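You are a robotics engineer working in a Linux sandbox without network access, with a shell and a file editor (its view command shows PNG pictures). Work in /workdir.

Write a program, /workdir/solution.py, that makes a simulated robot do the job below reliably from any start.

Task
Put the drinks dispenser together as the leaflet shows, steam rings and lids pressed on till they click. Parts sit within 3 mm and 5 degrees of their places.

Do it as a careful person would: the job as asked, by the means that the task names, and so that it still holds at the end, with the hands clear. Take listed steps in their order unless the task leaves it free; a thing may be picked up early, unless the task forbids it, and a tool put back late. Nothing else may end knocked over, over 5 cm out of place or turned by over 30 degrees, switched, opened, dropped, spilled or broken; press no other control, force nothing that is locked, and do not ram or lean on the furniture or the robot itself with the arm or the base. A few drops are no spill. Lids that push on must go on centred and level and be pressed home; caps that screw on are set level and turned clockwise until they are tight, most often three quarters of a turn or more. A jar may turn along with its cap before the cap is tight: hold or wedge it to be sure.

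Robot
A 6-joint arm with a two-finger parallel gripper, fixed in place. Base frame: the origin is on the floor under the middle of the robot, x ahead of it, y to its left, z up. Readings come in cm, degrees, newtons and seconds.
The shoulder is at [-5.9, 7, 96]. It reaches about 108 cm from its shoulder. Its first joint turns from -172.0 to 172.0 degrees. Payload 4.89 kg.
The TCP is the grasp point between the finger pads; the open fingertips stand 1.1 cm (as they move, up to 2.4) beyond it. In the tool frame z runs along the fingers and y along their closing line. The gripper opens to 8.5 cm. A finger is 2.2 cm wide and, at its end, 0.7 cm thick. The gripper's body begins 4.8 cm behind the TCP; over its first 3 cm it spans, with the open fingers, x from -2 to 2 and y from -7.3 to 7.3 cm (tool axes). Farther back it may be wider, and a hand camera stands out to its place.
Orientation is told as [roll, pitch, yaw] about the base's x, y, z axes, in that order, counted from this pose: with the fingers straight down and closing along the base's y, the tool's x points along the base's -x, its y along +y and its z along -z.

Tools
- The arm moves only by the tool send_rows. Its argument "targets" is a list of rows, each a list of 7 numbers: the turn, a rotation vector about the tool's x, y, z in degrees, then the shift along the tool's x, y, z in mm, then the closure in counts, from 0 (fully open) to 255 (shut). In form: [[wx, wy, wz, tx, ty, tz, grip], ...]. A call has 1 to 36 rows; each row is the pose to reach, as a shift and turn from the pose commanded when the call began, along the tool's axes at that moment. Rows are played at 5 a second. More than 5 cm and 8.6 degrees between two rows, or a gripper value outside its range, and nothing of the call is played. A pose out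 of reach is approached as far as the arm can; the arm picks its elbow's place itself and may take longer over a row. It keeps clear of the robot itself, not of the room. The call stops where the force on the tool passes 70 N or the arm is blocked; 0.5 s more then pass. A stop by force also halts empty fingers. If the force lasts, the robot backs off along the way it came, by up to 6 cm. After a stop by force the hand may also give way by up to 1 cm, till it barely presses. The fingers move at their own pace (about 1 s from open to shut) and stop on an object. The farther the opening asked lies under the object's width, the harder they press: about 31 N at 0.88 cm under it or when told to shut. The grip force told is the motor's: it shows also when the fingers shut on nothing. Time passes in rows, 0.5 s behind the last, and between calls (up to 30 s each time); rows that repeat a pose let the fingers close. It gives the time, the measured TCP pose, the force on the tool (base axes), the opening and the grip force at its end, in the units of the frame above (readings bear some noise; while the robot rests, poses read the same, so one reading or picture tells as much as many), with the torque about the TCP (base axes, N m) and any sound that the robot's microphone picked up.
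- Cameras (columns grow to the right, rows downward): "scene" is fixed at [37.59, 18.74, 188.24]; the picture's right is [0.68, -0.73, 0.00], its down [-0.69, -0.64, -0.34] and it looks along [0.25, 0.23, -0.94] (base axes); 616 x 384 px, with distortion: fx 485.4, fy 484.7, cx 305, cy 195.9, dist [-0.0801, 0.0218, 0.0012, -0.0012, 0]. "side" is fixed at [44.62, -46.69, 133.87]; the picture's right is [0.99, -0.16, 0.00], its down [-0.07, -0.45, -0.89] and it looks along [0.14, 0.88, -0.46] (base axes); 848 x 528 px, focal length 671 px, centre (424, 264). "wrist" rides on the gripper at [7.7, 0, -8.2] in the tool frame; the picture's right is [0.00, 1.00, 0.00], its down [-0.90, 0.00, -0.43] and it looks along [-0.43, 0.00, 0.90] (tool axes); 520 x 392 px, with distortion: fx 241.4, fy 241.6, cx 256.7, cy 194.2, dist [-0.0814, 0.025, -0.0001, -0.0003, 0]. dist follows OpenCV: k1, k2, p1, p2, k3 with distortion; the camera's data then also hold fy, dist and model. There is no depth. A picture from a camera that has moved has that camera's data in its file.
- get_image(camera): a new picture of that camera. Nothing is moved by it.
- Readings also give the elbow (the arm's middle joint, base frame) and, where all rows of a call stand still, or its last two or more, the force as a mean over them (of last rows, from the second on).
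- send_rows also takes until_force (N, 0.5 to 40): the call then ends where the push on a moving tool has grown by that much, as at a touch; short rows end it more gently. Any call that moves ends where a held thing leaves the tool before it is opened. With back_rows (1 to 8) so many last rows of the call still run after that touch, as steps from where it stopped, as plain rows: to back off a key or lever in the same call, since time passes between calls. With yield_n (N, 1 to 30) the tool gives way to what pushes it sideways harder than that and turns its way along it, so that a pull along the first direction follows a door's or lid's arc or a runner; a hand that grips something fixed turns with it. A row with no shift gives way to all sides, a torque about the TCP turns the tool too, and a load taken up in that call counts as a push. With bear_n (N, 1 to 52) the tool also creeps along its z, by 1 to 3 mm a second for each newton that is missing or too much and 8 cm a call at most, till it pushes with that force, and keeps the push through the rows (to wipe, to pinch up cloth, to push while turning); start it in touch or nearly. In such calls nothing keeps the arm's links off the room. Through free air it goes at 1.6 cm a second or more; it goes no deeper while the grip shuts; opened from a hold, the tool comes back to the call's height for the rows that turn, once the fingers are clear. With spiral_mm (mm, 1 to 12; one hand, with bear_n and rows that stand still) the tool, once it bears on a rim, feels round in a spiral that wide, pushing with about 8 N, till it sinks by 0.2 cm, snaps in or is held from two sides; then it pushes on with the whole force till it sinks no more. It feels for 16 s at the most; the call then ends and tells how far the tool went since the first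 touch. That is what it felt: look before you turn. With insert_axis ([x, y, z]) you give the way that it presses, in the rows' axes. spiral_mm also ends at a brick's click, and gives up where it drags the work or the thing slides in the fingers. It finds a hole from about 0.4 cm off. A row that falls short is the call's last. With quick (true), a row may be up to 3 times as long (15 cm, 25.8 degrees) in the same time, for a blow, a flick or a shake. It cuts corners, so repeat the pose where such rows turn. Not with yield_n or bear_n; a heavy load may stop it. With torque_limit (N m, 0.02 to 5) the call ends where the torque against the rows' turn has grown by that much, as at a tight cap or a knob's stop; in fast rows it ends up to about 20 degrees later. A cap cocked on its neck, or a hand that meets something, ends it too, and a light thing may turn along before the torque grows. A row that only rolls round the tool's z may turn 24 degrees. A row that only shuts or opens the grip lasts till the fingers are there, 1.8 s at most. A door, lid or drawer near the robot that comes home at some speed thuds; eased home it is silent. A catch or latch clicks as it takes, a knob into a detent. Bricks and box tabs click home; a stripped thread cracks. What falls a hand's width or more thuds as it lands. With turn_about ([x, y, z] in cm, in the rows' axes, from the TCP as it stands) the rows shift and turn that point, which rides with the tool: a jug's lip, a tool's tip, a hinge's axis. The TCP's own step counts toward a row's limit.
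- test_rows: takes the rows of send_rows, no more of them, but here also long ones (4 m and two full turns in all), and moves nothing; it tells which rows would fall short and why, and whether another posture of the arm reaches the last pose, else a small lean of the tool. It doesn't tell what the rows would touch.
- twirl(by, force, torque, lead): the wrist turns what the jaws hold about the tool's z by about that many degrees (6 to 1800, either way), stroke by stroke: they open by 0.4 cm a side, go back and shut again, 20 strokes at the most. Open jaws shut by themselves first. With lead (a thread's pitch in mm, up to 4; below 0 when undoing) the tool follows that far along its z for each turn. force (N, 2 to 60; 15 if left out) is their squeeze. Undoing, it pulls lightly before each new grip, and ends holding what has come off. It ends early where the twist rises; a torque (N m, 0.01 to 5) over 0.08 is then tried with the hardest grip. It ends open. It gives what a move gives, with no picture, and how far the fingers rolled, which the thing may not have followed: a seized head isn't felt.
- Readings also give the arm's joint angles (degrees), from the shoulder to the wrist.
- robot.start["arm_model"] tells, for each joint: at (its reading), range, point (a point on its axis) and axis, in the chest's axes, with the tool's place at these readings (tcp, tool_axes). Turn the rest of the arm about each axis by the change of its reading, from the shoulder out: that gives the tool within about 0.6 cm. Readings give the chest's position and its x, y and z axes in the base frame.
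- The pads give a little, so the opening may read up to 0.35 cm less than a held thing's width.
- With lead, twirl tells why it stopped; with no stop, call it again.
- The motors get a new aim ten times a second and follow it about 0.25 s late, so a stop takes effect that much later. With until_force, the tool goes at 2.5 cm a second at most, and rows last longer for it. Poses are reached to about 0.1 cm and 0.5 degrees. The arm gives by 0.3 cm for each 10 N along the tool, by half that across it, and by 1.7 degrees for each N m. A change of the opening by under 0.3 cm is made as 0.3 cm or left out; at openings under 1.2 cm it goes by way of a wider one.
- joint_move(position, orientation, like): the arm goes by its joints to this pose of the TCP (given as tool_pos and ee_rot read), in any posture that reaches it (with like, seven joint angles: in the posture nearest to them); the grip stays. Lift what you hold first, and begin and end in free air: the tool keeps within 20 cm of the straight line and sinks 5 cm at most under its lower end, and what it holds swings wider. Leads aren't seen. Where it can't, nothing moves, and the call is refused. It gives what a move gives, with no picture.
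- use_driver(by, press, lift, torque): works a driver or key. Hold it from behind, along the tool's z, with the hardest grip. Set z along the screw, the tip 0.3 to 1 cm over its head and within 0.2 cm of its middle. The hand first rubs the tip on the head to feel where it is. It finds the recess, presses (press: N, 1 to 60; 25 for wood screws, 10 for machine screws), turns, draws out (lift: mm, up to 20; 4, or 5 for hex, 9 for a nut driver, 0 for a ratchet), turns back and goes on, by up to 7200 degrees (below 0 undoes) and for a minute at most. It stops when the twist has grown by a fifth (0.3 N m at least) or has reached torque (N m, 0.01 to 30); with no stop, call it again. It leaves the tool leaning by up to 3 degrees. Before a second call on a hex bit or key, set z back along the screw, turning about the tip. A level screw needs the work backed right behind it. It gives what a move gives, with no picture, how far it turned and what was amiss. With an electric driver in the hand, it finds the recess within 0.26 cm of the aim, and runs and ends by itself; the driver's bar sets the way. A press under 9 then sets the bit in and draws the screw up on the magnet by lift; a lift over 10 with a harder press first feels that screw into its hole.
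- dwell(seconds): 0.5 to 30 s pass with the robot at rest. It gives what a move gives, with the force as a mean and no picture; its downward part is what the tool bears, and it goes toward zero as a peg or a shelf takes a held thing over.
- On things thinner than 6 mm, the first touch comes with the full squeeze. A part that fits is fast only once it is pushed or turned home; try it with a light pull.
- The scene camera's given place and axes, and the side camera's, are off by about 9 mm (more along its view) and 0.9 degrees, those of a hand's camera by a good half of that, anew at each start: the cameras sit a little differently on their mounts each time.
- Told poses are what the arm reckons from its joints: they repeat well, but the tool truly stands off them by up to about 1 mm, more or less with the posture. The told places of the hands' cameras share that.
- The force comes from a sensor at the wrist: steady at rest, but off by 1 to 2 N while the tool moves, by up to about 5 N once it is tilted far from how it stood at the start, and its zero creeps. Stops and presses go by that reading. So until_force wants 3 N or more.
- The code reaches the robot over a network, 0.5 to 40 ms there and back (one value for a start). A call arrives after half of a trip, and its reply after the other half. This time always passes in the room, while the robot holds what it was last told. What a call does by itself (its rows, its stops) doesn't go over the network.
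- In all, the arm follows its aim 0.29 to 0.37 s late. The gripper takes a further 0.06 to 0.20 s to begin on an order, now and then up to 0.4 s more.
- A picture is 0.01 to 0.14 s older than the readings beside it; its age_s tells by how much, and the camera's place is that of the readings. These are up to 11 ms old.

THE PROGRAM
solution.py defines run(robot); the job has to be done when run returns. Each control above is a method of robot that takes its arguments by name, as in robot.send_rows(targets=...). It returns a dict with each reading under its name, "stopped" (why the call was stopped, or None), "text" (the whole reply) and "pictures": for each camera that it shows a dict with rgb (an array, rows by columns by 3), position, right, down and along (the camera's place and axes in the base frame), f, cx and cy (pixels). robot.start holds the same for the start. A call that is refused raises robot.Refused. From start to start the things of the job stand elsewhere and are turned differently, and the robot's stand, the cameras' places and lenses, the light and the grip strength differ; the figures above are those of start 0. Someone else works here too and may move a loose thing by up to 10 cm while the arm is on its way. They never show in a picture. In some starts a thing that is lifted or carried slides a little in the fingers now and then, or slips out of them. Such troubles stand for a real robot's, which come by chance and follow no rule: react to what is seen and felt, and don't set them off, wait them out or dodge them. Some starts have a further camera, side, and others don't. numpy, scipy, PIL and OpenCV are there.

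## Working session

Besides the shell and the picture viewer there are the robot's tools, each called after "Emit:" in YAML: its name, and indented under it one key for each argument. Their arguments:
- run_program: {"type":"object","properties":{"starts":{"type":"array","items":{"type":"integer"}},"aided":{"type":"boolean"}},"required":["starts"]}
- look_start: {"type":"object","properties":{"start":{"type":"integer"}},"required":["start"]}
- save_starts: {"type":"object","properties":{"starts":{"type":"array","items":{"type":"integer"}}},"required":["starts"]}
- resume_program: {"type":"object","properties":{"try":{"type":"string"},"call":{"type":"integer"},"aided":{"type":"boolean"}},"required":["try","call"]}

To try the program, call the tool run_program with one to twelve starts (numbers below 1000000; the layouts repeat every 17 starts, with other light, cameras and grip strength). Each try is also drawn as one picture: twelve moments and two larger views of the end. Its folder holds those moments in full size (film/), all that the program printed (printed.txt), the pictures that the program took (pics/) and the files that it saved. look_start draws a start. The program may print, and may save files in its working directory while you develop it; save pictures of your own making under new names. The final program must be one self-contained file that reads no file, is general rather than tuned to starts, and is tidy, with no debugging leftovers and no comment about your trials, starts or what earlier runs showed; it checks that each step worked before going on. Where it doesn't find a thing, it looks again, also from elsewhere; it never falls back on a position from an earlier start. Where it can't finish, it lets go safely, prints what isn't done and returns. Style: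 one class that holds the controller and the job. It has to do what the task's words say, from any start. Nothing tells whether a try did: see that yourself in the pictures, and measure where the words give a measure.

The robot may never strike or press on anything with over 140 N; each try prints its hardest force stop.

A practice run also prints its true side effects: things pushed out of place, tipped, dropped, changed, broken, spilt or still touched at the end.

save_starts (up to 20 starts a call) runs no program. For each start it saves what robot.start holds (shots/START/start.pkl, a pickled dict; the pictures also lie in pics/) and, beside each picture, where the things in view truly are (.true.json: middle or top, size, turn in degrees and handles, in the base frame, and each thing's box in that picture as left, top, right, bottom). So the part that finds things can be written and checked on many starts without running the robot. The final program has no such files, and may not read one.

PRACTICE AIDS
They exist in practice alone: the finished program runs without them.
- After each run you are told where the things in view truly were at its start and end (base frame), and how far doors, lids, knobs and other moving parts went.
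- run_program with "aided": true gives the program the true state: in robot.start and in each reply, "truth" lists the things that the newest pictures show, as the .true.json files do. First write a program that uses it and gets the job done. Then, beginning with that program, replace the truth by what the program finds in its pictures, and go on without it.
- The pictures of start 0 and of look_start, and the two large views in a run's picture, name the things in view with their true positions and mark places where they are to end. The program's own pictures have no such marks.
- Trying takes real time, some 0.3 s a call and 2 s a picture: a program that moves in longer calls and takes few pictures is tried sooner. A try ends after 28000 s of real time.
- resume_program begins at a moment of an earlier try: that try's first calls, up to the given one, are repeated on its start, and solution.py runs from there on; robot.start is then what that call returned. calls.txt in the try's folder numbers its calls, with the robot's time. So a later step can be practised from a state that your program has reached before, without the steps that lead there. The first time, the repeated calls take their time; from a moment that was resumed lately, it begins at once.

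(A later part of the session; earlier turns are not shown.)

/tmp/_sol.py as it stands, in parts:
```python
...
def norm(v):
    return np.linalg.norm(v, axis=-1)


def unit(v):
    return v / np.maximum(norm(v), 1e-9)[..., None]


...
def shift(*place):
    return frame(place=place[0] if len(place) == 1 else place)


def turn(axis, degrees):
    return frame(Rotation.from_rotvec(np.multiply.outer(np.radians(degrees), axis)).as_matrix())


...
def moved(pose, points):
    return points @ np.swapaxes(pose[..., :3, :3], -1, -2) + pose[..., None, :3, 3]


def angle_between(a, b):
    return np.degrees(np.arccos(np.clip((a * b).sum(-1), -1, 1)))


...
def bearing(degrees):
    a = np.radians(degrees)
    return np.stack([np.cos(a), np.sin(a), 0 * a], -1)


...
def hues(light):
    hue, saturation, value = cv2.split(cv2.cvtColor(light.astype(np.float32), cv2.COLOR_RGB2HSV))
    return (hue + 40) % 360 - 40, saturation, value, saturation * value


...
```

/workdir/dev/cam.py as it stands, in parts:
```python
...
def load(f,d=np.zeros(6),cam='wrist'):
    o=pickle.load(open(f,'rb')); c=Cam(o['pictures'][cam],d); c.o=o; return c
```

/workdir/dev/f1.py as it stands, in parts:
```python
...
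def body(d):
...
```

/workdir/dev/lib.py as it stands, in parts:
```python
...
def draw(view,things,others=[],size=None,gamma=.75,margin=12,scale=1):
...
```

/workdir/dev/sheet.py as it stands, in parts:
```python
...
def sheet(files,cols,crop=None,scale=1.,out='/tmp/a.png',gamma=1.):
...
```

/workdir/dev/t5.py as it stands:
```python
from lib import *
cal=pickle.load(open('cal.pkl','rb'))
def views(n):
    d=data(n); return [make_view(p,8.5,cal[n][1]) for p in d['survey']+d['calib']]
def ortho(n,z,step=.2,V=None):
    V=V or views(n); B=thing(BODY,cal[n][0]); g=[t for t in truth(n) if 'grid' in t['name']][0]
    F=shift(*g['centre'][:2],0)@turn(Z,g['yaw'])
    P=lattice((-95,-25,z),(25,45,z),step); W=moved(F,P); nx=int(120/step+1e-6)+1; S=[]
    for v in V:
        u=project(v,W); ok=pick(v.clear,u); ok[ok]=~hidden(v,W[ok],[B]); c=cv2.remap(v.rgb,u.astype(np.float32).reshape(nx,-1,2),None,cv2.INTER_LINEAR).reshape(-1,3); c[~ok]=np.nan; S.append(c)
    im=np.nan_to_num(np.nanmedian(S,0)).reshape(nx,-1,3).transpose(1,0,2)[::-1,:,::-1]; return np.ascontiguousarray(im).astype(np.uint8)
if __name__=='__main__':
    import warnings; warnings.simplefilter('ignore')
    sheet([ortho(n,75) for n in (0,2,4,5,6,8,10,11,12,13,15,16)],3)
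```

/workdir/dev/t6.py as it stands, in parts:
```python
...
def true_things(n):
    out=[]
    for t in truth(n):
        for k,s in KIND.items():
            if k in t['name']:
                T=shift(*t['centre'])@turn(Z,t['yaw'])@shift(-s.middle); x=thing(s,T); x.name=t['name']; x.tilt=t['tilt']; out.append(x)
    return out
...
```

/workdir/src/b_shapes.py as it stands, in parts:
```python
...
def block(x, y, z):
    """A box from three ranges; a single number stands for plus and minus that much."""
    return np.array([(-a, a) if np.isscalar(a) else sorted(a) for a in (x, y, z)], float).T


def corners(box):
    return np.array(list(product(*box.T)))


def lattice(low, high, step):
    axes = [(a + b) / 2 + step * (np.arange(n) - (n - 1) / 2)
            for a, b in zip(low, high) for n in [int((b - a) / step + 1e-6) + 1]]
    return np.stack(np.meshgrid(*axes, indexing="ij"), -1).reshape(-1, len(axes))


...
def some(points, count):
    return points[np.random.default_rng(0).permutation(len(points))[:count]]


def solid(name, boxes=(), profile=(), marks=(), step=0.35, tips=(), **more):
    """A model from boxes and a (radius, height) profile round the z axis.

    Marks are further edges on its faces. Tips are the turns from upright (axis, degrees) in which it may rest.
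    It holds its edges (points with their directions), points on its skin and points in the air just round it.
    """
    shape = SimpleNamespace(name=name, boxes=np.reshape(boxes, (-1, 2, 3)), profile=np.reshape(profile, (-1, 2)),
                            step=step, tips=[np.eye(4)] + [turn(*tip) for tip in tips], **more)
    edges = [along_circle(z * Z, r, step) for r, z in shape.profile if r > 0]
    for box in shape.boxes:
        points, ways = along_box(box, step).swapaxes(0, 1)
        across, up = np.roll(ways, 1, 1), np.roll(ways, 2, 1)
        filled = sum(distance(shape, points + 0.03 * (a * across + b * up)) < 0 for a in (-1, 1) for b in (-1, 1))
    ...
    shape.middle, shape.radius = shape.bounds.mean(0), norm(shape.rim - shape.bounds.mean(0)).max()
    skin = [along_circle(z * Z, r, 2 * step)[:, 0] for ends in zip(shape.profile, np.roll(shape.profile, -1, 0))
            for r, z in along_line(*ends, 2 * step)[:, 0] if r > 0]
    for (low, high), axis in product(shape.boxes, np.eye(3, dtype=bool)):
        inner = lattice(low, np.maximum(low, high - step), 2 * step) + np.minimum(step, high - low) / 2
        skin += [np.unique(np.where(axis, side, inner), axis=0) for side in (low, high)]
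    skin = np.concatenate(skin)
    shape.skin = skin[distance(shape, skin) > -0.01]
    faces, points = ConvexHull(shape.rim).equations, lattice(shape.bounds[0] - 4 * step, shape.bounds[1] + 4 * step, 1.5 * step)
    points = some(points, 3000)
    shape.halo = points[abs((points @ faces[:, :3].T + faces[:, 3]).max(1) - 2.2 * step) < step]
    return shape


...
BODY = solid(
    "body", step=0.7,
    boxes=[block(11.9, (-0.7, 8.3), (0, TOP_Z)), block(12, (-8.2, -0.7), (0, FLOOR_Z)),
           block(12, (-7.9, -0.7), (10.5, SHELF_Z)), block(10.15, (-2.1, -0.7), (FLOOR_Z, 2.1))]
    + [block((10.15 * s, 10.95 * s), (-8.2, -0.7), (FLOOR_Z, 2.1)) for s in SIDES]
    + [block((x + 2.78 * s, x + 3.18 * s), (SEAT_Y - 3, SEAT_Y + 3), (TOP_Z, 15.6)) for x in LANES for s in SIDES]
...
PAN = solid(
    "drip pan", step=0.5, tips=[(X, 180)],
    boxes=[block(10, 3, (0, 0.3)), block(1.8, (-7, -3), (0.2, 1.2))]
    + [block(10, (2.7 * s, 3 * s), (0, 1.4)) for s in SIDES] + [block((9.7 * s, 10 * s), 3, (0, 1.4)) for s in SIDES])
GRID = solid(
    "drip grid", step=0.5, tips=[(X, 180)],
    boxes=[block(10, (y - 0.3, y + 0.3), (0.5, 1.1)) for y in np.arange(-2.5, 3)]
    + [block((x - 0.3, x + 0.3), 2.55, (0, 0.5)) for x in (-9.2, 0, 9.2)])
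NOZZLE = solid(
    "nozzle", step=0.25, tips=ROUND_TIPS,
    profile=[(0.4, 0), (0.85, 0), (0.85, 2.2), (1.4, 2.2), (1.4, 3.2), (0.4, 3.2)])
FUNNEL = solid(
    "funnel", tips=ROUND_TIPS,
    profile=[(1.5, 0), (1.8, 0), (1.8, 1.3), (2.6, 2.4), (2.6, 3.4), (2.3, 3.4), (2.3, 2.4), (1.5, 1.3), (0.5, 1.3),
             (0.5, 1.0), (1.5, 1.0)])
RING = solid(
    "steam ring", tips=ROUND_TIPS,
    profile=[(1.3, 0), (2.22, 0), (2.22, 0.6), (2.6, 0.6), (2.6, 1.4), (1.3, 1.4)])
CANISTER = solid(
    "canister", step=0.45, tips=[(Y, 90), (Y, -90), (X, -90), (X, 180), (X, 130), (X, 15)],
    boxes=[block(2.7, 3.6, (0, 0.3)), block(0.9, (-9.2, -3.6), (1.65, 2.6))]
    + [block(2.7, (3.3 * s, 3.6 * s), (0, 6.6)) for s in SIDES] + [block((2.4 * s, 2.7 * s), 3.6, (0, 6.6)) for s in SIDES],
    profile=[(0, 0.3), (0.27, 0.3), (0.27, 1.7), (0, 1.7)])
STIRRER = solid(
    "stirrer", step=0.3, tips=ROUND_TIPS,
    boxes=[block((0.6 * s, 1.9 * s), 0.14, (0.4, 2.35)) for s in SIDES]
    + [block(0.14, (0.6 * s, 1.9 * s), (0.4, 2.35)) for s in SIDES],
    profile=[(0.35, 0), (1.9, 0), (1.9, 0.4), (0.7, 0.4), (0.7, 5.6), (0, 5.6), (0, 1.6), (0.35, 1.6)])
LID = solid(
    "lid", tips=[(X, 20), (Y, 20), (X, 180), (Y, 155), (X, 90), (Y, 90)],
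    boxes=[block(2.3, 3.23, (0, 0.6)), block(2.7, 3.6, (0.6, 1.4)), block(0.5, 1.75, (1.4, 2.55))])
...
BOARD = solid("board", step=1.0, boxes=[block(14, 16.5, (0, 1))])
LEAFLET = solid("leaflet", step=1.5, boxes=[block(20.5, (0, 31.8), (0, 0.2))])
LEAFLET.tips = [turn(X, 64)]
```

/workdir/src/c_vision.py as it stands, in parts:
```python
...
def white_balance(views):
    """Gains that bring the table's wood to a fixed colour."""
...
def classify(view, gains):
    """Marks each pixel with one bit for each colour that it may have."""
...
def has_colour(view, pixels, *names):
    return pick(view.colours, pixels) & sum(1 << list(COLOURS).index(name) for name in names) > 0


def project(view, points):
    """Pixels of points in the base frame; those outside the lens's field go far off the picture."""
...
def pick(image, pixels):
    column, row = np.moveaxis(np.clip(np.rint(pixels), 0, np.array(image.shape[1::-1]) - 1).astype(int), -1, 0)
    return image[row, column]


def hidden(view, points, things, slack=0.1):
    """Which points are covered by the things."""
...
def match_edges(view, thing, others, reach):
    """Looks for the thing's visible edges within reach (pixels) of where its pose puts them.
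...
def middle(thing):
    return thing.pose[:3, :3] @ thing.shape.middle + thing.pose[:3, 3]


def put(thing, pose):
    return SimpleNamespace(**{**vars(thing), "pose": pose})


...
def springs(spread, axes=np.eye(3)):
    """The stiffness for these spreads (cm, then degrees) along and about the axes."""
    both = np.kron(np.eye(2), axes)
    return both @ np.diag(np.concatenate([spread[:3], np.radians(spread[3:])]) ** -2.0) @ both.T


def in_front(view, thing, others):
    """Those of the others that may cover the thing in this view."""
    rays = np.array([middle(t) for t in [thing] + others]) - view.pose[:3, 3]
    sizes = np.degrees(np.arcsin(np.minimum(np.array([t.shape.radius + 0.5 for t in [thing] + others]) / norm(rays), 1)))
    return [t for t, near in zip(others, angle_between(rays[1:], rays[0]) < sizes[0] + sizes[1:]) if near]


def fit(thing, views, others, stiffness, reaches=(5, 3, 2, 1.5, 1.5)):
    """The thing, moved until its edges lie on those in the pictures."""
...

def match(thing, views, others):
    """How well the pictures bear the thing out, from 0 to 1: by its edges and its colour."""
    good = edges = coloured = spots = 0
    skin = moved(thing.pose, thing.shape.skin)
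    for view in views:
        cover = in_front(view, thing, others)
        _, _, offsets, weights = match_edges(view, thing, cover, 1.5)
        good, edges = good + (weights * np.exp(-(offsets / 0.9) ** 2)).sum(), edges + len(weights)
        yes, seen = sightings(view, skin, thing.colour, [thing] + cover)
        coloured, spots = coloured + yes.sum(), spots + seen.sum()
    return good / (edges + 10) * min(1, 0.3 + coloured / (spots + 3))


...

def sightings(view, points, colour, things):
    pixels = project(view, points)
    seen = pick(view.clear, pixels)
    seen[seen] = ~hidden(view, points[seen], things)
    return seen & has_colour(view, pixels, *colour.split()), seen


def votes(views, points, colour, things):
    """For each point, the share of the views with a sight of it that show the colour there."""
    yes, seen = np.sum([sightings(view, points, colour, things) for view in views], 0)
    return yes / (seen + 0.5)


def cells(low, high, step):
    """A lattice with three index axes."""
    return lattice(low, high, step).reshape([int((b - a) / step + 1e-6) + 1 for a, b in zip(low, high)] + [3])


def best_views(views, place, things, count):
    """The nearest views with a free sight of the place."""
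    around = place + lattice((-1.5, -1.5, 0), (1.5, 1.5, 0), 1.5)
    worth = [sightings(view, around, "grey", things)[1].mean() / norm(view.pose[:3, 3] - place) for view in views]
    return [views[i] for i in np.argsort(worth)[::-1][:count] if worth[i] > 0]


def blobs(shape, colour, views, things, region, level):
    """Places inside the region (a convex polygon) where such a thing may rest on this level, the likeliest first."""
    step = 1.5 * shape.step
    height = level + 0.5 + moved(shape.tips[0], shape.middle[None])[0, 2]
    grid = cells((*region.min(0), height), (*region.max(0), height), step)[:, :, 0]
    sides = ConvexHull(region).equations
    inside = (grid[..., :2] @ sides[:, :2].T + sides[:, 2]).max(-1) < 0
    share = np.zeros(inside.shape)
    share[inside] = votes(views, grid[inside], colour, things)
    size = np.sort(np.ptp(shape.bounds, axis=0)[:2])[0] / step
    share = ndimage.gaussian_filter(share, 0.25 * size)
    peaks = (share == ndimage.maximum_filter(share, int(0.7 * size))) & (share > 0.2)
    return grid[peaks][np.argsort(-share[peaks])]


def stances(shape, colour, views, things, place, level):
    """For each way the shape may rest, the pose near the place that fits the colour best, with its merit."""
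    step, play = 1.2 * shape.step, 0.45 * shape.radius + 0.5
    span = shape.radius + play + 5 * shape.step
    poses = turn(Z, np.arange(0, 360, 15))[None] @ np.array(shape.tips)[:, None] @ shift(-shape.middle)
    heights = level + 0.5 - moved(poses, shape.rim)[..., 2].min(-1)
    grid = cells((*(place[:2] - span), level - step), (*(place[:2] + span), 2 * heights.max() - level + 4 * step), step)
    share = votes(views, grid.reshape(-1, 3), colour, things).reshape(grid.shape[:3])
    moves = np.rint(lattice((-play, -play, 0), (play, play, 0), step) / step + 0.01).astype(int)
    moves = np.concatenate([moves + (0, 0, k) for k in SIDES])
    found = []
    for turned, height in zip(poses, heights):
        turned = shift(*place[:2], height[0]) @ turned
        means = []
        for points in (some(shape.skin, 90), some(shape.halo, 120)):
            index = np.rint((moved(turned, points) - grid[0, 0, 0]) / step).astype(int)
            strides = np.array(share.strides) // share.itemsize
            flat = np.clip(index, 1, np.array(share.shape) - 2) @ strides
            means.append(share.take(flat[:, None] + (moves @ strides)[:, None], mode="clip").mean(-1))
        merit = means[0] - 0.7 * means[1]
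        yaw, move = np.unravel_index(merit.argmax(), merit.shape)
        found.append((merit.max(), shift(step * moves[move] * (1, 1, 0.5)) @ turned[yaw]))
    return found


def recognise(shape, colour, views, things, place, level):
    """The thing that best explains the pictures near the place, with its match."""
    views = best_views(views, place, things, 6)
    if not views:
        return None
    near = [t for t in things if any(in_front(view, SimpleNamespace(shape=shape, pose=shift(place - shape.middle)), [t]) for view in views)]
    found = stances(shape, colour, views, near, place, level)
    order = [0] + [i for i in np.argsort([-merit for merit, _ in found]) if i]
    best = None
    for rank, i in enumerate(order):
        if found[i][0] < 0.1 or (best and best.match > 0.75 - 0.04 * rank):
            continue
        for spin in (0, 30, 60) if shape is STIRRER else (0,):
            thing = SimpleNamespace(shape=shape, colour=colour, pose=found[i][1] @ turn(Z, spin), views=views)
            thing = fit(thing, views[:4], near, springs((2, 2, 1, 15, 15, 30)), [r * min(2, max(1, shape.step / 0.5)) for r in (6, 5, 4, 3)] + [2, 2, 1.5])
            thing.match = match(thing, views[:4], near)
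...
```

View /tmp/a.png

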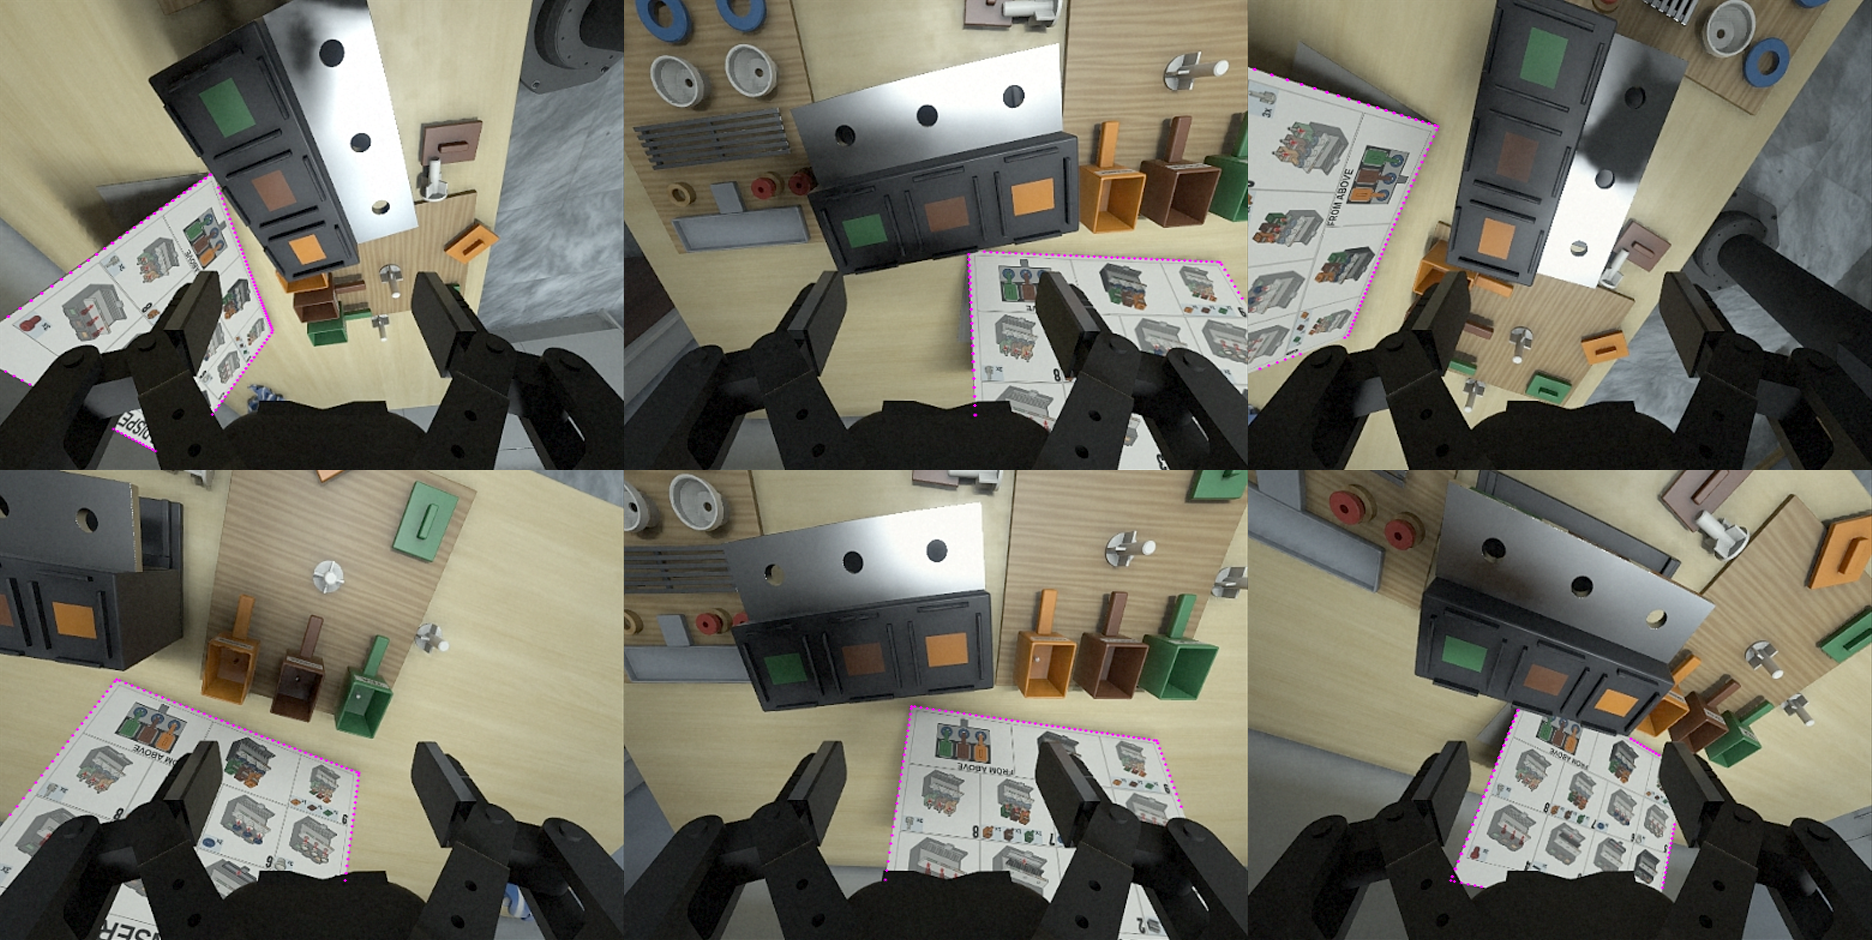

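```bash
cd /workdir; python - <<'E'
s=open('src/b_shapes.py').read()
s=s.replace('''block(20.5, (0, 31.8), (0, 0.2))''','block(21, (0, 30), (0, 0.1))').replace("turn(X, 64)","turn(X, 60)")
open('src/b_shapes.py','w').write(s)
s=open('src/c_vision.py').read()
a=s.index("def stances(")
s=s[:a]+'''def stances(shape, colour, views, things, place, level):
    """The poses near the place that fit the colour best: upright first, then the other ways the shape may rest."""
    step, play = 1.2 * shape.step, 0.45 * shape.radius + 0.5
    span = shape.radius + play + 4 * shape.step
    heights = [level + 0.5 - moved(tip, shape.rim - shape.middle)[:, 2].min() for tip in shape.tips]
    grid = cells((*(place[:2] - span), level - step), (*(place[:2] + span), 2 * max(heights) - level + 3 * step), step)
    share = votes(views, grid.reshape(-1, 3), colour, things).astype(np.float32)
    strides = np.array([grid.shape[1] * grid.shape[2], grid.shape[2], 1])
    moves = np.rint(lattice((-play, -play, -step), (play, play, step), step) / step + 0.01).astype(int)
    yaws = turn(Z, np.linspace(0, 360, 4 * int(shape.radius / step) + 4, endpoint=False))

    def best(tip, height):
        poses = shift(*place[:2], height) @ yaws @ tip @ shift(-shape.middle)
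        merit = 0
        for points, weight in ((some(shape.skin, 80), 1), (some(shape.halo, 100), -0.7)):
            index = np.rint((moved(poses, points) - grid[0, 0, 0]) / step).astype(int)
            index = np.clip(index, 1, np.array(grid.shape[:3]) - 2) @ strides
            merit = merit + weight * share.take(index[:, None] + (moves @ strides)[:, None], mode="clip").mean(-1)
        yaw, move = np.unravel_index(merit.argmax(), merit.shape)
        return merit.max(), shift(step * moves[move] * (1, 1, 0.5)) @ poses[yaw]

    yield best(shape.tips[0], heights[0])
    yield from sorted(map(best, shape.tips[1:], heights[1:]), key=lambda found: -found[0])[:4]


def recognise(shape, colour, views, things, place, level):
    """The thing that best explains the pictures near the place, with its match."""
    views = best_views(views, place, things, 6 if shape.radius < 12 else 20)
    best = SimpleNamespace(shape=shape, colour=colour, pose=shift(place - shape.middle), views=views, match=0)
    near = [t for t in things if any(in_front(view, best, [t]) for view in views)]
    reaches = [max(1, 1.6 * shape.step) * r for r in (6, 5, 4, 3)] + [3, 2, 1.5]
    for merit, pose in stances(shape, colour, views, near, place, level) if views else ():
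        for spin in () if merit < 0.12 else (0, 30, 60) if shape is STIRRER else (0,):
            thing = fit(put(best, pose @ turn(Z, spin)), views, near, springs((2, 2, 1, 12, 12, 30)), reaches)
            thing.match = match(thing, views, near)
            best = thing if thing.match > best.match else best
        if best.match > 0.68:
            break
    return best


def table_region(views, body):
    """The convex polygon round all the wood that lies at the level of the body's foot."""
    grid = cells(body.pose[:3, 3] - (90, 90, 0), body.pose[:3, 3] + (90, 90, 0), 0.8)[:, :, 0]
    wood = votes(views, grid.reshape(-1, 3), "table board", [body]).reshape(grid.shape[:2]) > 0.7
    labels, _ = ndimage.label(ndimage.binary_opening(wood, iterations=2))
    points = grid[(np.bincount(labels.ravel()) > 400)[labels] & (labels > 0)][:, :2]
    return points[ConvexHull(points).vertices]
'''
open('src/c_vision.py','w').write(s)
E
cd dev; cat > t8.py <<'E'
from t6 import *
def prep(n):
    V=views(n); g=white_balance(V[:12])
    for v in V: classify(v,g)
    return V
ORDER=[(LEAFLET,'paper',1),(CANISTER,'green',1),(CANISTER,'orange',1),(CANISTER,'brown',1),(LID,'green',1),(LID,'orange',1),(LID,'brown',1),(RING,'blue',3),(NOZZLE,'red',3),(PAN,'grey',1),(GRID,'grey',1),(FUNNEL,'white',3),(STIRRER,'white',3),(BOARD,'board',2)]
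if __name__=='__main__':
  for n in map(int,sys.argv[1:]):
    V=prep(n); B=thing(BODY,cal[n][0]); z=B.pose[2,3]; t00=time.time(); R=table_region(V,B); known=[B]; TT=true_things(n); line_=''
    for shape,col,cnt in ORDER:
        t0=time.time(); C=blobs(shape,col,V,known,R,z); res=[recognise(shape,col,V,known,c,z) for c in C[:cnt+2]]; res.sort(key=lambda r:-r.match)
        def tag(r):
            e=[norm(middle(r)-middle(t)) for t in TT if t.shape is shape]; t=angle_between(r.pose[:3,2],Z)
            return f'{100*r.match:.0f}'+(f't{t:.0f}' if t>8 and shape is not LEAFLET else '')+('!' if e and shape is not RING and min(e)>.6 else '')
        line_+=f' {shape.name.split()[-1][:3]}:'+','.join(map(tag,res[:cnt]))+('|%.0f'%(100*res[cnt].match) if len(res)>cnt else '')
        known+=res[:cnt]
    print(n,f'{time.time()-t00:.0f}s',line_,flush=True)
    pickle.dump([(t.shape.name,t.colour,t.pose) for t in known],open(f'/tmp/known{n}.pkl','wb'))
  sheet([draw(V[i],known[1:],[B],scale=1.8)[:480] for i in (4,7,2,9)],2)
E
export OMP_NUM_THREADS=1 OPENBLAS_NUM_THREADS=1; (python t8.py 1 2 3 4 5 6 7 8 > /tmp/o1 &  python t8.py 9 10 11 12 13 14 15 16 0 > /tmp/o2; wait); cat /tmp/o1 /tmp/o2
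```

```text
1 28s  lea:74|27 can:21t86!|18 can:48t179!|21 can:22!|8 lid:55|23 lid:55|48 lid:22t98|11 rin:69,68,66|40 noz:44,42,35t127! pan:53t175|41 gri:67|67 fun:70,70,66|52 sti:32t141!,30t169!,25t49!|21 boa:72,16
2 28s  lea:89 can:31!|22 can:58!|25 can:50|14 lid:71|29 lid:69|61 lid:58|32 rin:74,73t15,73|50 noz:60,60,41 pan:59t175|28 gri:66|64 fun:81,78,37t149!|24 sti:46t116!,42t13!,29t40!|23 boa:86,55
3 28s  lea:70|8 can:52!|20 can:67|37 can:28t95!|9 lid:61t14|25 lid:57|51 lid:30t10|9 rin:77,72,71|44 noz:56,51,50 pan:52t175!|46 gri:63|63 fun:73,69t18,32t152!|30 sti:30t110!,23t125!,18t27!|18 boa:78,40
4 28s  lea:30 can:46!|19 can:59!|27 can:34t90!|17 lid:67t14|46 lid:70|59 lid:13t12|13 rin:75,71,70|46 noz:65t79,60,42t118!|28 pan:58t174!|47 gri:63|27 fun:51t163!,31t26!,30t22!|27 sti:40t154!,37t103!,29t20!|28 boa:87,19
5 26s  lea:78|31 can:33t93!|22 can:52!|23 can:41!|12 lid:48 lid:53|49 lid:38t179|37 rin:62,38,35t11 noz:52,41,30t152! pan:52t175!|44 gri:56|52 fun:72,64,46t163!|26 sti:29t159!,20t95!,20t112!|19 boa:40,12
6 27s  lea:86|5 can:29t94!|17 can:42!|24 can:33t179|8 lid:51|24 lid:52|47 lid:14|13 rin:63,32t52 noz:50,45t177,43 pan:48t175|41 gri:53|52 fun:66,65,42t163!|36 sti:34t126!,25t112!,21t113!|18 boa:34,11
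7 28s  lea:90 can:56t177!|38 can:68|26 can:40!|14 lid:69|27 lid:69|63 lid:32t166|18 rin:73,72,49t79|48 noz:56,55,28t30 pan:56t174!|22 gri:28t167!|28 fun:27t14!,26t156!,25t151!|25 sti:36t102!,26t102!,22t127!|20 boa:73,21
8 28s  lea:86|5 can:53|14 can:46!|25 can:37t179|9 lid:51t17|46 lid:47|46 lid:17t152|9 rin:66,64,59|33 noz:43t8,40,37t10 pan:75t156!|49 gri:57|43 fun:67,64,45t72|19 sti:32t176!,26t101!,21t24!|21 boa:64,18
9 30s  lea:90|14 can:36!|17 can:57|20 can:37|20 lid:52t17|42 lid:54|46 lid:12t156|6 rin:65,59,39|37 noz:44,35,19t152! pan:45t175!|35 gri:57|55 fun:56,29t154!,26t153!|15 sti:32t157!,32t143!,30t119!|15 boa:71,55
10 28s  lea:86|12 can:41t92!|27 can:54!|20 can:53|12 lid:67|24 lid:74|57 lid:34t175|31 rin:74,73,72t22|34 noz:63,63,51 pan:72t157!|65 gri:72|66 fun:81,80,80|38 sti:30t122!,28t111!,24t107!|24 boa:77,56
11 28s  lea:90|21 can:63t180!|17 can:55!|20 can:48|43 lid:64|24 lid:67|56 lid:42t177|11 rin:73,66,65|55 noz:47,39t18,37t20 pan:57t174!|40 gri:55|55 fun:73,41t163!,36t163!|24 sti:28t116!,19!,19t25!|18 boa:49,21
12 29s  lea:41|21 can:40!|18 can:46!|18 can:28t93!|10 lid:49|40 lid:48|45 lid:33|16 rin:60,58,56|41 noz:41,39,27t155! pan:50t176!|19 gri:21t11!|21 fun:24t174!,24t78!,21t104!|19 sti:25t176!,20!,20!|14 boa:70,15
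13 26s  lea:91|9 can:39t93!|20 can:53!|25 can:33t94!|14 lid:72|27 lid:59|36 lid:59t14|15 rin:77,76,74t17|47 noz:65,64,61 pan:57t175!|48 gri:70|65 fun:81,75,50t163!|29 sti:52t110!,39t175!,29t115!|25 boa:25,16
14 29s  lea:55|5 can:36!|19 can:48!|25 can:42!|12 lid:50|29 lid:53t12|48 lid:35t165|31 rin:60,57,32|30 noz:54,46,39 pan:50t175!|35 gri:56|52 fun:63,30t21!,28t118!|20 sti:30t171!,25t133!,24!|17 boa:40,31
15 27s  lea:50|4 can:43!|21 can:55!|24 can:51|48 lid:68|31 lid:64|58 lid:67|24 rin:78,73,73|47 noz:57,53,51 pan:55t173!|35 gri:58|27 fun:80,76,30t59!|24 sti:37t127!,29t134!,27t28!|22 boa:83,58
16 24s  lea:92|41 can:45t93!|23 can:56!|27 can:54|15 lid:70t14 lid:65|57 lid:65|43 rin:76,74,48t108|48 noz:66,66,23t28! pan:65t176!|47 gri:76|74 fun:82,82,81|44 sti:39t104!,36t135!,29t118!|23 boa:21t10,20
0 26s  lea:68 can:64t180!|27 can:57!|25 can:36!|15 lid:72|28 lid:69|65 lid:57|37 rin:76,74,72|34 noz:61,57,49 pan:59t173!|51 gri:72|70 fun:79,44t127!,41|36 sti:43t139!,35t49!,33t111!|27 boa:86,19
```

```bash
cd /workdir; python - <<'E'
s=open('src/b_shapes.py').read()
a=s.index("    faces, points = ConvexHull"); b=s.index("    return shape\n")
s=s[:a]+'''    ring = bearing(np.arange(0, 360, 30))
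    shape.pieces = [corners(box) for box in shape.boxes] + [
        np.concatenate([r0 * ring + z0 * Z, r1 * ring + z1 * Z])
        for (r0, z0), (r1, z1) in zip(shape.profile, shape.profile[1:]) if z1 > z0]
'''+s[b:]
s=s.replace("It holds its edges (points with their directions), points on its skin and points in the air just round it.","It holds its edges (points with their directions), points on its skin and the corners of its convex pieces.")
open('src/b_shapes.py','w').write(s)
s=open('src/c_vision.py').read()
a=s.index("def match(")
s=s[:a]+'''def sightings(view, points, colour, things):
    """Which points are in sight and show the colour, and which are in sight."""
    pixels = project(view, points)
    seen = pick(view.clear, pixels)
    seen[seen] = ~hidden(view, points[seen], things)
    return seen & has_colour(view, pixels, *colour.split()), seen


def judge(thing, views, others):
    """Notes how well the pictures bear the thing out: its match (0 to 1) and the weight of its evidence."""
    good = edges = coloured = spots = 0
    skin = moved(thing.pose, thing.shape.skin)
    for view in views:
        cover = in_front(view, thing, others)
        _, _, offsets, weights = match_edges(view, thing, cover, 1.5)
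        good, edges = good + (weights * np.exp(-(offsets / 0.9) ** 2)).sum(), edges + len(weights)
        yes, seen = sightings(view, skin, thing.colour, [thing] + cover)
        coloured, spots = coloured + yes.sum(), spots + seen.sum()
    thing.match = good / (edges + 10) * min(1, 0.35 + coloured / (spots + 3))
    thing.evidence = (thing.match - 0.25) * edges ** 0.5
    return thing


# ---------------------------------------------------------------- finding things

def inset(table, points):
    """How far points lie inside the table's edge."""
    return -(points[..., :2] @ table.sides[:, :2].T + table.sides[:, 2]).max(-1)


def testimony(view, points, colour, things, table):
    """The weights for and against the colour at each point. Grey says little in front of what is grey itself."""
    yes, seen = sightings(view, points, colour, things)
    against, weights = seen & ~yes, yes.astype(float)
    if colour in ("grey", "white"):
        eye = view.pose[:3, 3]
        ground = eye + (points[yes] - eye) * ((eye[2] - table.level) / np.maximum(eye[2] - points[yes, 2:], 1))
        weights[yes] = np.where((inset(table, ground) < 0.5) | hidden(view, ground, things), 0.1, 1)
    return weights, against


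def votes(views, points, colour, things, table=None):
    """For each point, the share of the views with a sight of it that show the colour there."""
    yes, no = np.sum([testimony(view, points.reshape(-1, 3), colour, things, table) for view in views], 0)
    return (yes / (yes + no + 0.5)).reshape(points.shape[:-1])


def sheet_of(low, high, height, step):
    """A level lattice with two index axes."""
    points = lattice((*low, height), (*high, height), step)
    return points.reshape(len(np.unique(points[:, 0])), -1, 3)


def find_table(views, body):
    """The convex polygon round all the wood that lies at the level of the body's foot."""
    grid = sheet_of(body.pose[:2, 3] - 90, body.pose[:2, 3] + 90, body.pose[2, 3], 0.8)
    labels, _ = ndimage.label(ndimage.binary_opening(votes(views, grid, "table board", [body]) > 0.7, iterations=2))
    points = grid[(np.bincount(labels.ravel()) > 400)[labels] & (labels > 0)][:, :2]
    return SimpleNamespace(level=body.pose[2, 3], sides=ConvexHull(points).equations, low=points.min(0), high=points.max(0))


def best_views(views, place, things, count):
    """The nearest views with a free sight of the place."""
    around = place + lattice((-2, -2, 0), (2, 2, 0), 1)
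    worth = [sightings(view, around, "grey", things)[1].mean() / norm(view.pose[:3, 3] - place) for view in views]
    return [views[i] for i in np.argsort(worth)[::-1][:count] if worth[i] > 0]


def blobs(shape, colour, views, things, table, grid):
    """Places on the grid where a thing of this colour and size may be, the likeliest first."""
    inside = inset(table, grid) > 0
    share = np.zeros(inside.shape)
    share[inside] = votes(views, grid[inside], colour, things, table)
    size = np.ptp(shape.bounds, axis=0)[:2].min() / norm(grid[0, 1] - grid[0, 0])
    share = ndimage.gaussian_filter(share, 0.22 * size)
    peaks = (share == ndimage.maximum_filter(share, int(0.7 * size))) & (share > 0.15)
    return grid[peaks][np.argsort(-share[peaks])]


def stances(shape, colour, views, things, table, place, level):
    """The poses near the place whose outlines cover the colour best: upright first, then the likeliest others."""
    step, play = 0.7 * shape.step, 0.45 * shape.radius + 0.8
    half, slack = int(1.15 * shape.radius / step) + 2, int(1.6 * play / step) + 2
    moves = lattice((-play, -play, -0.5), (play, play, 0.5), 1e3) + np.concatenate(
        [lattice((-play, -play, z), (play, play, z), 1.5 * step) for z in (-0.5, 0.5)])
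    yaws = turn(Z, np.linspace(0, 360, 4 * int(0.35 * shape.radius / step) + 4, endpoint=False))
    screens = []
    for view in views:
        ahead = unit(place - view.pose[:3, 3])
        right = unit(np.cross(view.pose[:3, 1], ahead))
        axes = np.array([right, np.cross(ahead, right), ahead])
        cells = step * lattice((-half - slack,) * 2, (half + slack,) * 2, 1)[:, ::-1] @ axes[:2]
        yes, no = testimony(view, place + cells, colour, things, table)
        screens.append((view.pose[:3, 3], axes, np.float32(yes - 0.8 * no).reshape(2 * (half + slack) + 1, -1)))

    def best(tip):
        centre = np.array([*place[:2], level + 0.5 - moved(tip, shape.rim - shape.middle)[:, 2].min()])
        poses = shift(centre) @ yaws @ tip @ shift(-shape.middle)
        merit = np.zeros((len(poses), len(moves)))
        for eye, axes, screen in screens:
            def cast(points):
                local = (points - eye) @ axes.T
                return local[..., :2] / local[..., 2:] * norm(place - eye) / step

            pieces = [np.int32(8 * (cast(moved(poses, piece)) - cast(centre) + half)) for piece in shape.pieces]
            for i in range(len(poses)):
                mask = np.zeros((2 * half + 1,) * 2, np.float32)
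                for piece in pieces:
                    cv2.fillConvexPoly(mask, cv2.convexHull(piece[i]), 1, shift=3)
                merit[i] += pick(cv2.matchTemplate(screen, mask, cv2.TM_CCORR), cast(centre + moves) + slack)
        yaw, move = np.unravel_index(merit.argmax(), merit.shape)
        return merit.max(), shift(moves[move]) @ poses[yaw]

    upright = best(shape.tips[0])
    yield upright
    yield from sorted(map(best, shape.tips[1:]), key=lambda found: -found[0])[:3]


def recognise(shape, colour, views, things, table, place, level):
    """The thing that best explains the pictures near the place."""
    views = best_views(views, place, things, 6 if shape.radius < 12 else 12)
    best = SimpleNamespace(shape=shape, colour=colour, pose=shift(place - shape.middle), views=views, match=0, evidence=-99)
    near = [t for t in things if any(in_front(view, best, [t]) for view in views)]
    reaches = [max(1, 1.6 * shape.step) * r for r in (4, 4, 3)] + [3, 2, 2, 1.5]
    for merit, pose in stances(shape, colour, views, near, table, place, level) if views else ():
        for spin in () if merit <= 0 else (0, 30, 60) if shape is STIRRER else (0,):
            thing = fit(put(best, pose @ turn(Z, spin)), views, near, springs((1, 1, 0.6, 8, 8, 20)), reaches)
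            best = max(best, judge(thing, views, near), key=lambda t: t.evidence)
        if best.match > 0.66:
            break
    return best


def search(shape, colour, views, things, table, level, low, high, count):
    """Up to count + 2 candidates for such things between two corners, the best first."""
    grid = sheet_of(low, high, level + 0.5 + moved(shape.tips[0], shape.middle[None])[0, 2], 1.5 * shape.step)
    found = [recognise(shape, colour, views, things, table, place, level)
             for place in blobs(shape, colour, views, things, table, grid)[:count + 2]]
    return sorted(found, key=lambda thing: -thing.evidence)
'''
s=s.replace('''    moves = lattice((-play, -play, -0.5), (play, play, 0.5), 1e3) + np.concatenate(
        [lattice((-play, -play, z), (play, play, z), 1.5 * step) for z in (-0.5, 0.5)])''','''    moves = np.concatenate([lattice((-play, -play, z), (play, play, z), 1.5 * step) for z in (-0.5, 0.5)])''')
open('src/c_vision.py','w').write(s)
s=open('dev/t8.py').read()
s=s.replace("R=table_region(V,B)","R=find_table(V,B)").replace("C=blobs(shape,col,V,known,R,z); res=[recognise(shape,col,V,known,c,z) for c in C[:cnt+2]]; res.sort(key=lambda r:-r.match)","res=search(shape,col,V,known,R,z,R.low,R.high,cnt)")
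s=s.replace("known+=res[:cnt]","known+=[r for r in res[:cnt] if r.match>.3 and shape is not BOARD]")
open('dev/t8.py','w').write(s)
E
cd dev; cat > all8.sh <<'E'
export OMP_NUM_THREADS=1 OPENBLAS_NUM_THREADS=1; (python t8.py 1 2 3 4 5 6 7 8 > /tmp/o1 &  python t8.py 9 10 11 12 13 14 15 16 0 > /tmp/o2; wait); cat /tmp/o1 /tmp/o2
E
bash all8.sh
```

```text
1 42s  lea:82|48 can:58|55 can:50|50 can:45|0 lid:55|35 lid:55|48 lid:32t157|0 rin:68,67,66|40 noz:47,43t78,37 pan:52t175|47 gri:46|46 fun:70,69,65|25 sti:60,59,59|28 boa:74,58
2 35s  lea:52|5 can:63|24 can:64|25 can:53|53 lid:71|43 lid:72|60 lid:63|27 rin:74t15,74,74|45 noz:64,65,44 pan:59t175|42 gri:48|46 fun:81,80,78|29 sti:78,77,36t9!|15 boa:88,78
3 36s  lea:86|46 can:66|21 can:67|25 can:50|0 lid:62t14|24 lid:60|51 lid:27|0 rin:77,72,72|44 noz:59,55,52 pan:55t175|46 gri:42t178|42 fun:73,68t18,30t75!|24 sti:69,68,65|32 boa:81,59
4 37s  lea:84 can:62|0 can:64|64 can:57|52 lid:67t14|28 lid:70|57 lid:36t24|0 rin:74,72,71|49 noz:65,55t79,40t74 pan:62t174|56 gri:50!|50 fun:81,80,79|25 sti:63t101,27t48!,22t74!|20 boa:87,80
5 42s  lea:81|32 can:55|21 can:54|18 can:48|0 lid:48|38 lid:52|51 lid:30t154|0 rin:65,62,39t49|34 noz:56,45t77,43 pan:53t175!|41 gri:39|38 fun:73,64,62|23 sti:59,58,35!|20 boa:73,60
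6 42s  lea:40|28 can:53|14 can:47|17 can:46|0 lid:51|32 lid:52|47 lid:30t146|0 rin:63,29t109 noz:52,45,39t166 pan:36!|23 gri:22t12!|20 fun:29t148!,22t77!,19t51!|17 sti:31!,30t102!,20t160!|18 boa:71,19
7 39s  lea:38|24 can:63|60 can:68|68 can:57|0 lid:69|35 lid:69|64 lid:28t22|0 rin:76,75,46t79|43 noz:60,58,49t58 pan:32t11!|30 gri:26t171!|19 fun:23t108!,18t112!,18t29!|5 sti:38t56!,32t36!,17t131!|13 boa:80,30
8 41s  lea:87|53 can:54|0 can:48|29 can:48|0 lid:51t17|30 lid:49|46 lid:31|0 rin:66,64,59|34 noz:44,43,41 pan:53t175|33 gri:56|56 fun:67,63,45t72|26 sti:57,57,53|9 boa:69,53
9 43s  lea:91|46 can:50|18 can:57|23 can:40|41 lid:52t17|16 lid:54|46 lid:32|0 rin:66,59,39|32 noz:48,39t78,37 pan:48t175|39 gri:57|55 fun:70,65,55|25 sti:62,58,56t17|27 boa:71,16
10 35s  lea:84|44 can:57|57 can:58|0 can:56|17 lid:68|40 lid:73|58 lid:36t160|0 rin:76,74t22,73|38 noz:68,68,54 pan:64t174|52 gri:53|51 fun:81,80,80|30 sti:77,79,77|37 boa:76,78|0
11 40s  lea:90|5 can:65t180|65 can:59|20 can:36t90!|35 lid:64|32 lid:67|56 lid:34t88|0 rin:72,65,65|44 noz:50,50,45 pan:64t174!|38 gri:38!|17 fun:74,72,71|20 sti:44t78!,39t76!,32t82!|32 boa:80,67|0
12 40s  lea:78|43 can:53|0 can:50|13 can:46|0 lid:51|22 lid:48|46 lid:34|0 rin:59,57,56|36 noz:43,41,36t74 pan:43t175|38 gri:42t177|38 fun:68,61,23t75!|18 sti:64,61,58|16 boa:63,53
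13 38s  lea:92|66 can:63|63 can:58|57 can:54|54 lid:72|29 lid:65t14|59 lid:28t20|0 rin:78,77,74t18|40 noz:69,69,66 pan:63t175|46 gri:51|48 fun:81,80,75|27 sti:78,75,39t154!|39 boa:84,75
14 40s  lea:42|12 can:51|24 can:52|26 can:49|0 lid:50|33 lid:53t12|48 lid:55t11|28 rin:60,57,39t31|33 noz:58,49,41 pan:49t176|37 gri:39|39 fun:70,65,63|22 sti:66,20t104!,15t102!|13 boa:76,11
15 38s  lea:44|14 can:61|59 can:60|58 can:54|54 lid:68|40 lid:68|58 lid:69|29 rin:78,73,73|42 noz:61,56,54 pan:61t174|35 gri:45t176|42 fun:81,80,76|32 sti:71,38!,39!|37 boa:86,76
16 35s  lea:41|64 can:63|21 can:61|28 can:58|0 lid:70t14|37 lid:69|57 lid:70|26 rin:77,49t29,45t49|40 noz:70,70,39t74 pan:71t176|53 gri:55|54 fun:82,82,81|41 sti:77,39t48!,38t54!|35 boa:86,77
0 34s  lea:91|9 can:65|66 can:61|61 can:54|0 lid:72|35 lid:69|68 lid:30t21|0 rin:77,75,72|40 noz:64,59,50 pan:64t175|54 gri:53|52 fun:81,80,73t24|35 sti:76,70t86,40t101!|24 boa:80,75
```

```bash
cd /workdir/dev; cat > t11.py <<'E'
from t8 import *
SH={s.name:s for s in (BODY,PAN,GRID,NOZZLE,FUNNEL,RING,CANISTER,STIRRER,LID,LEAFLET,BOARD)}
def known_of(n): return [thing(SH[a],p,c) for a,c,p in pickle.load(open(f'/tmp/known{n}.pkl','rb'))]
if __name__=='__main__':
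  S=defaultdict(list)
  for n in range(17):
    V=views(n); g=white_balance(V[:12]); K=known_of(n)
    for v in V: classify(v,g)
    for t in K:
        if t.shape in (BODY,LEAFLET): continue
        if t.shape is LID and t.colour=='brown':
            R=find_table(V,K[0]); r=search(LID,'brown orange',V,[k for k in K if k is not t and k.shape in (BODY,CANISTER,LID)],R,74,R.low,R.high,1)[0]; print(n,round(r.match,2),end='; '); t=r
            if r.match<.4: continue
        elif judge(t,V[:12],[k for k in K if k is not t]).match<.38: continue
        for v in V:
            P=moved(t.pose,t.shape.skin); u=project(v,P); k=pick(v.clear,u); k[k]=~hidden(v,P[k],K)
            if k.sum()<20: continue
            m=np.zeros(v.clear.shape,np.uint8)
            for pc in t.shape.pieces: cv2.fillConvexPoly(m,cv2.convexHull(project(v,moved(t.pose,pc)).astype(np.int32)),1)
            k&=pick(cv2.erode(m,np.ones((5,5))),u)>0
            S[t.shape.name+' '+t.colour].append(pick(v.light,u[k])*g)
  print()
  for name,c in S.items():
    c=np.concatenate(c).astype(np.float32); q=[5,25,50,75,95]; print(f'{name:18}',*[np.percentile(h,q).round(0 if i==0 else 2) for i,h in enumerate(hues(c[None]))])
  im=np.zeros((500,1400,3),np.uint8)
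  for name,col in (('canister orange',(0,140,255)),('canister brown',(255,0,255)),('lid orange',(0,255,255)),('lid brown orange',(255,200,100)),('nozzle red',(0,0,255))):
    h,s,v,c=[x[0] for x in hues(some(np.concatenate(S[name]),3000)[None])]
    for x,y in zip((h+10)*14,490-np.log(c/.005)*85): cv2.circle(im,(int(x),int(y)),1,col,-1)
    for x,y in zip(720+s*650,490-np.log(c/.005)*85): cv2.circle(im,(int(x),int(y)),1,col,-1)
  for h in range(-10,40,5): cv2.putText(im,str(h),((h+10)*14,495),0,.4,(255,255,255))
  for s in np.arange(0,1.01,.1): cv2.putText(im,f'{s:.1f}',(int(720+s*650),495),0,.4,(255,255,255))
  for c in (.01,.02,.05,.1,.2,.3,.5,1): cv2.putText(im,str(c),(690,int(490-np.log(c/.005)*85)),0,.4,(255,255,255))
  cv2.imwrite('/tmp/a.png',im)
E
python t11.py
```

```text
1 0.48; 2 0.7; 4 0.58; 5 0.51; 8 0.46; 9 0.46; 10 0.73; 11 0.56; 12 0.47; 14 0.48; 15 0.71; 16 0.76; 
canister green     [ 60. 106. 124. 128. 131.] [0.36 0.64 0.72 0.79 0.87] [0.03 0.07 0.13 0.24 0.52] [0.02 0.05 0.09 0.15 0.27]
canister orange    [ 9. 14. 16. 18. 22.] [0.67 0.92 0.97 0.99 1.  ] [0.12 0.24 0.4  0.74 1.36] [0.11 0.23 0.37 0.65 1.25]
canister brown     [ 9. 12. 14. 17. 25.] [0.38 0.77 0.89 0.93 0.97] [0.02 0.05 0.09 0.19 0.49] [0.02 0.05 0.08 0.14 0.26]
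lid green          [111. 128. 130. 132. 137.] [0.45 0.61 0.68 0.72 0.8 ] [0.07 0.22 0.43 0.55 0.73] [0.05 0.14 0.28 0.35 0.43]
lid orange         [ 7. 12. 13. 14. 18.] [0.32 0.52 0.66 0.77 0.9 ] [0.07 0.2  0.37 0.51 0.89] [0.05 0.13 0.22 0.28 0.37]
steam ring blue    [ 31. 222. 223. 224. 227.] [0.22 0.62 0.8  0.85 0.89] [0.02 0.09 0.23 0.33 0.57] [0.01 0.05 0.18 0.27 0.41]
nozzle red         [ 1.  2.  2.  4. 10.] [0.76 0.89 0.91 0.94 0.98] [0.03 0.1  0.2  0.33 0.59] [0.03 0.09 0.18 0.29 0.51]
drip pan grey      [ 32. 211. 216. 219. 229.] [0.06 0.17 0.21 0.24 0.3 ] [0.06 0.18 0.31 0.42 0.55] [0.01 0.03 0.06 0.09 0.13]
drip grid grey     [-14.  24.  35. 163. 276.] [0.03 0.06 0.11 0.22 0.46] [0.02 0.05 0.08 0.15 0.45] [0.   0.   0.01 0.02 0.07]
funnel white       [ 22.  37.  50.  77. 175.] [0.02 0.04 0.06 0.13 0.43] [0.08 0.19 0.32 0.47 0.77] [0.01 0.01 0.02 0.03 0.07]
stirrer white      [ 20.  32.  38.  53. 219.] [0.01 0.04 0.12 0.26 0.45] [0.15 0.32 0.54 0.99 1.94] [0.01 0.03 0.06 0.1  0.19]
lid brown orange   [10. 14. 18. 19. 20.] [0.48 0.79 0.92 0.94 0.98] [0.15 0.48 1.09 1.54 1.81] [0.11 0.31 0.95 1.37 1.57]
```

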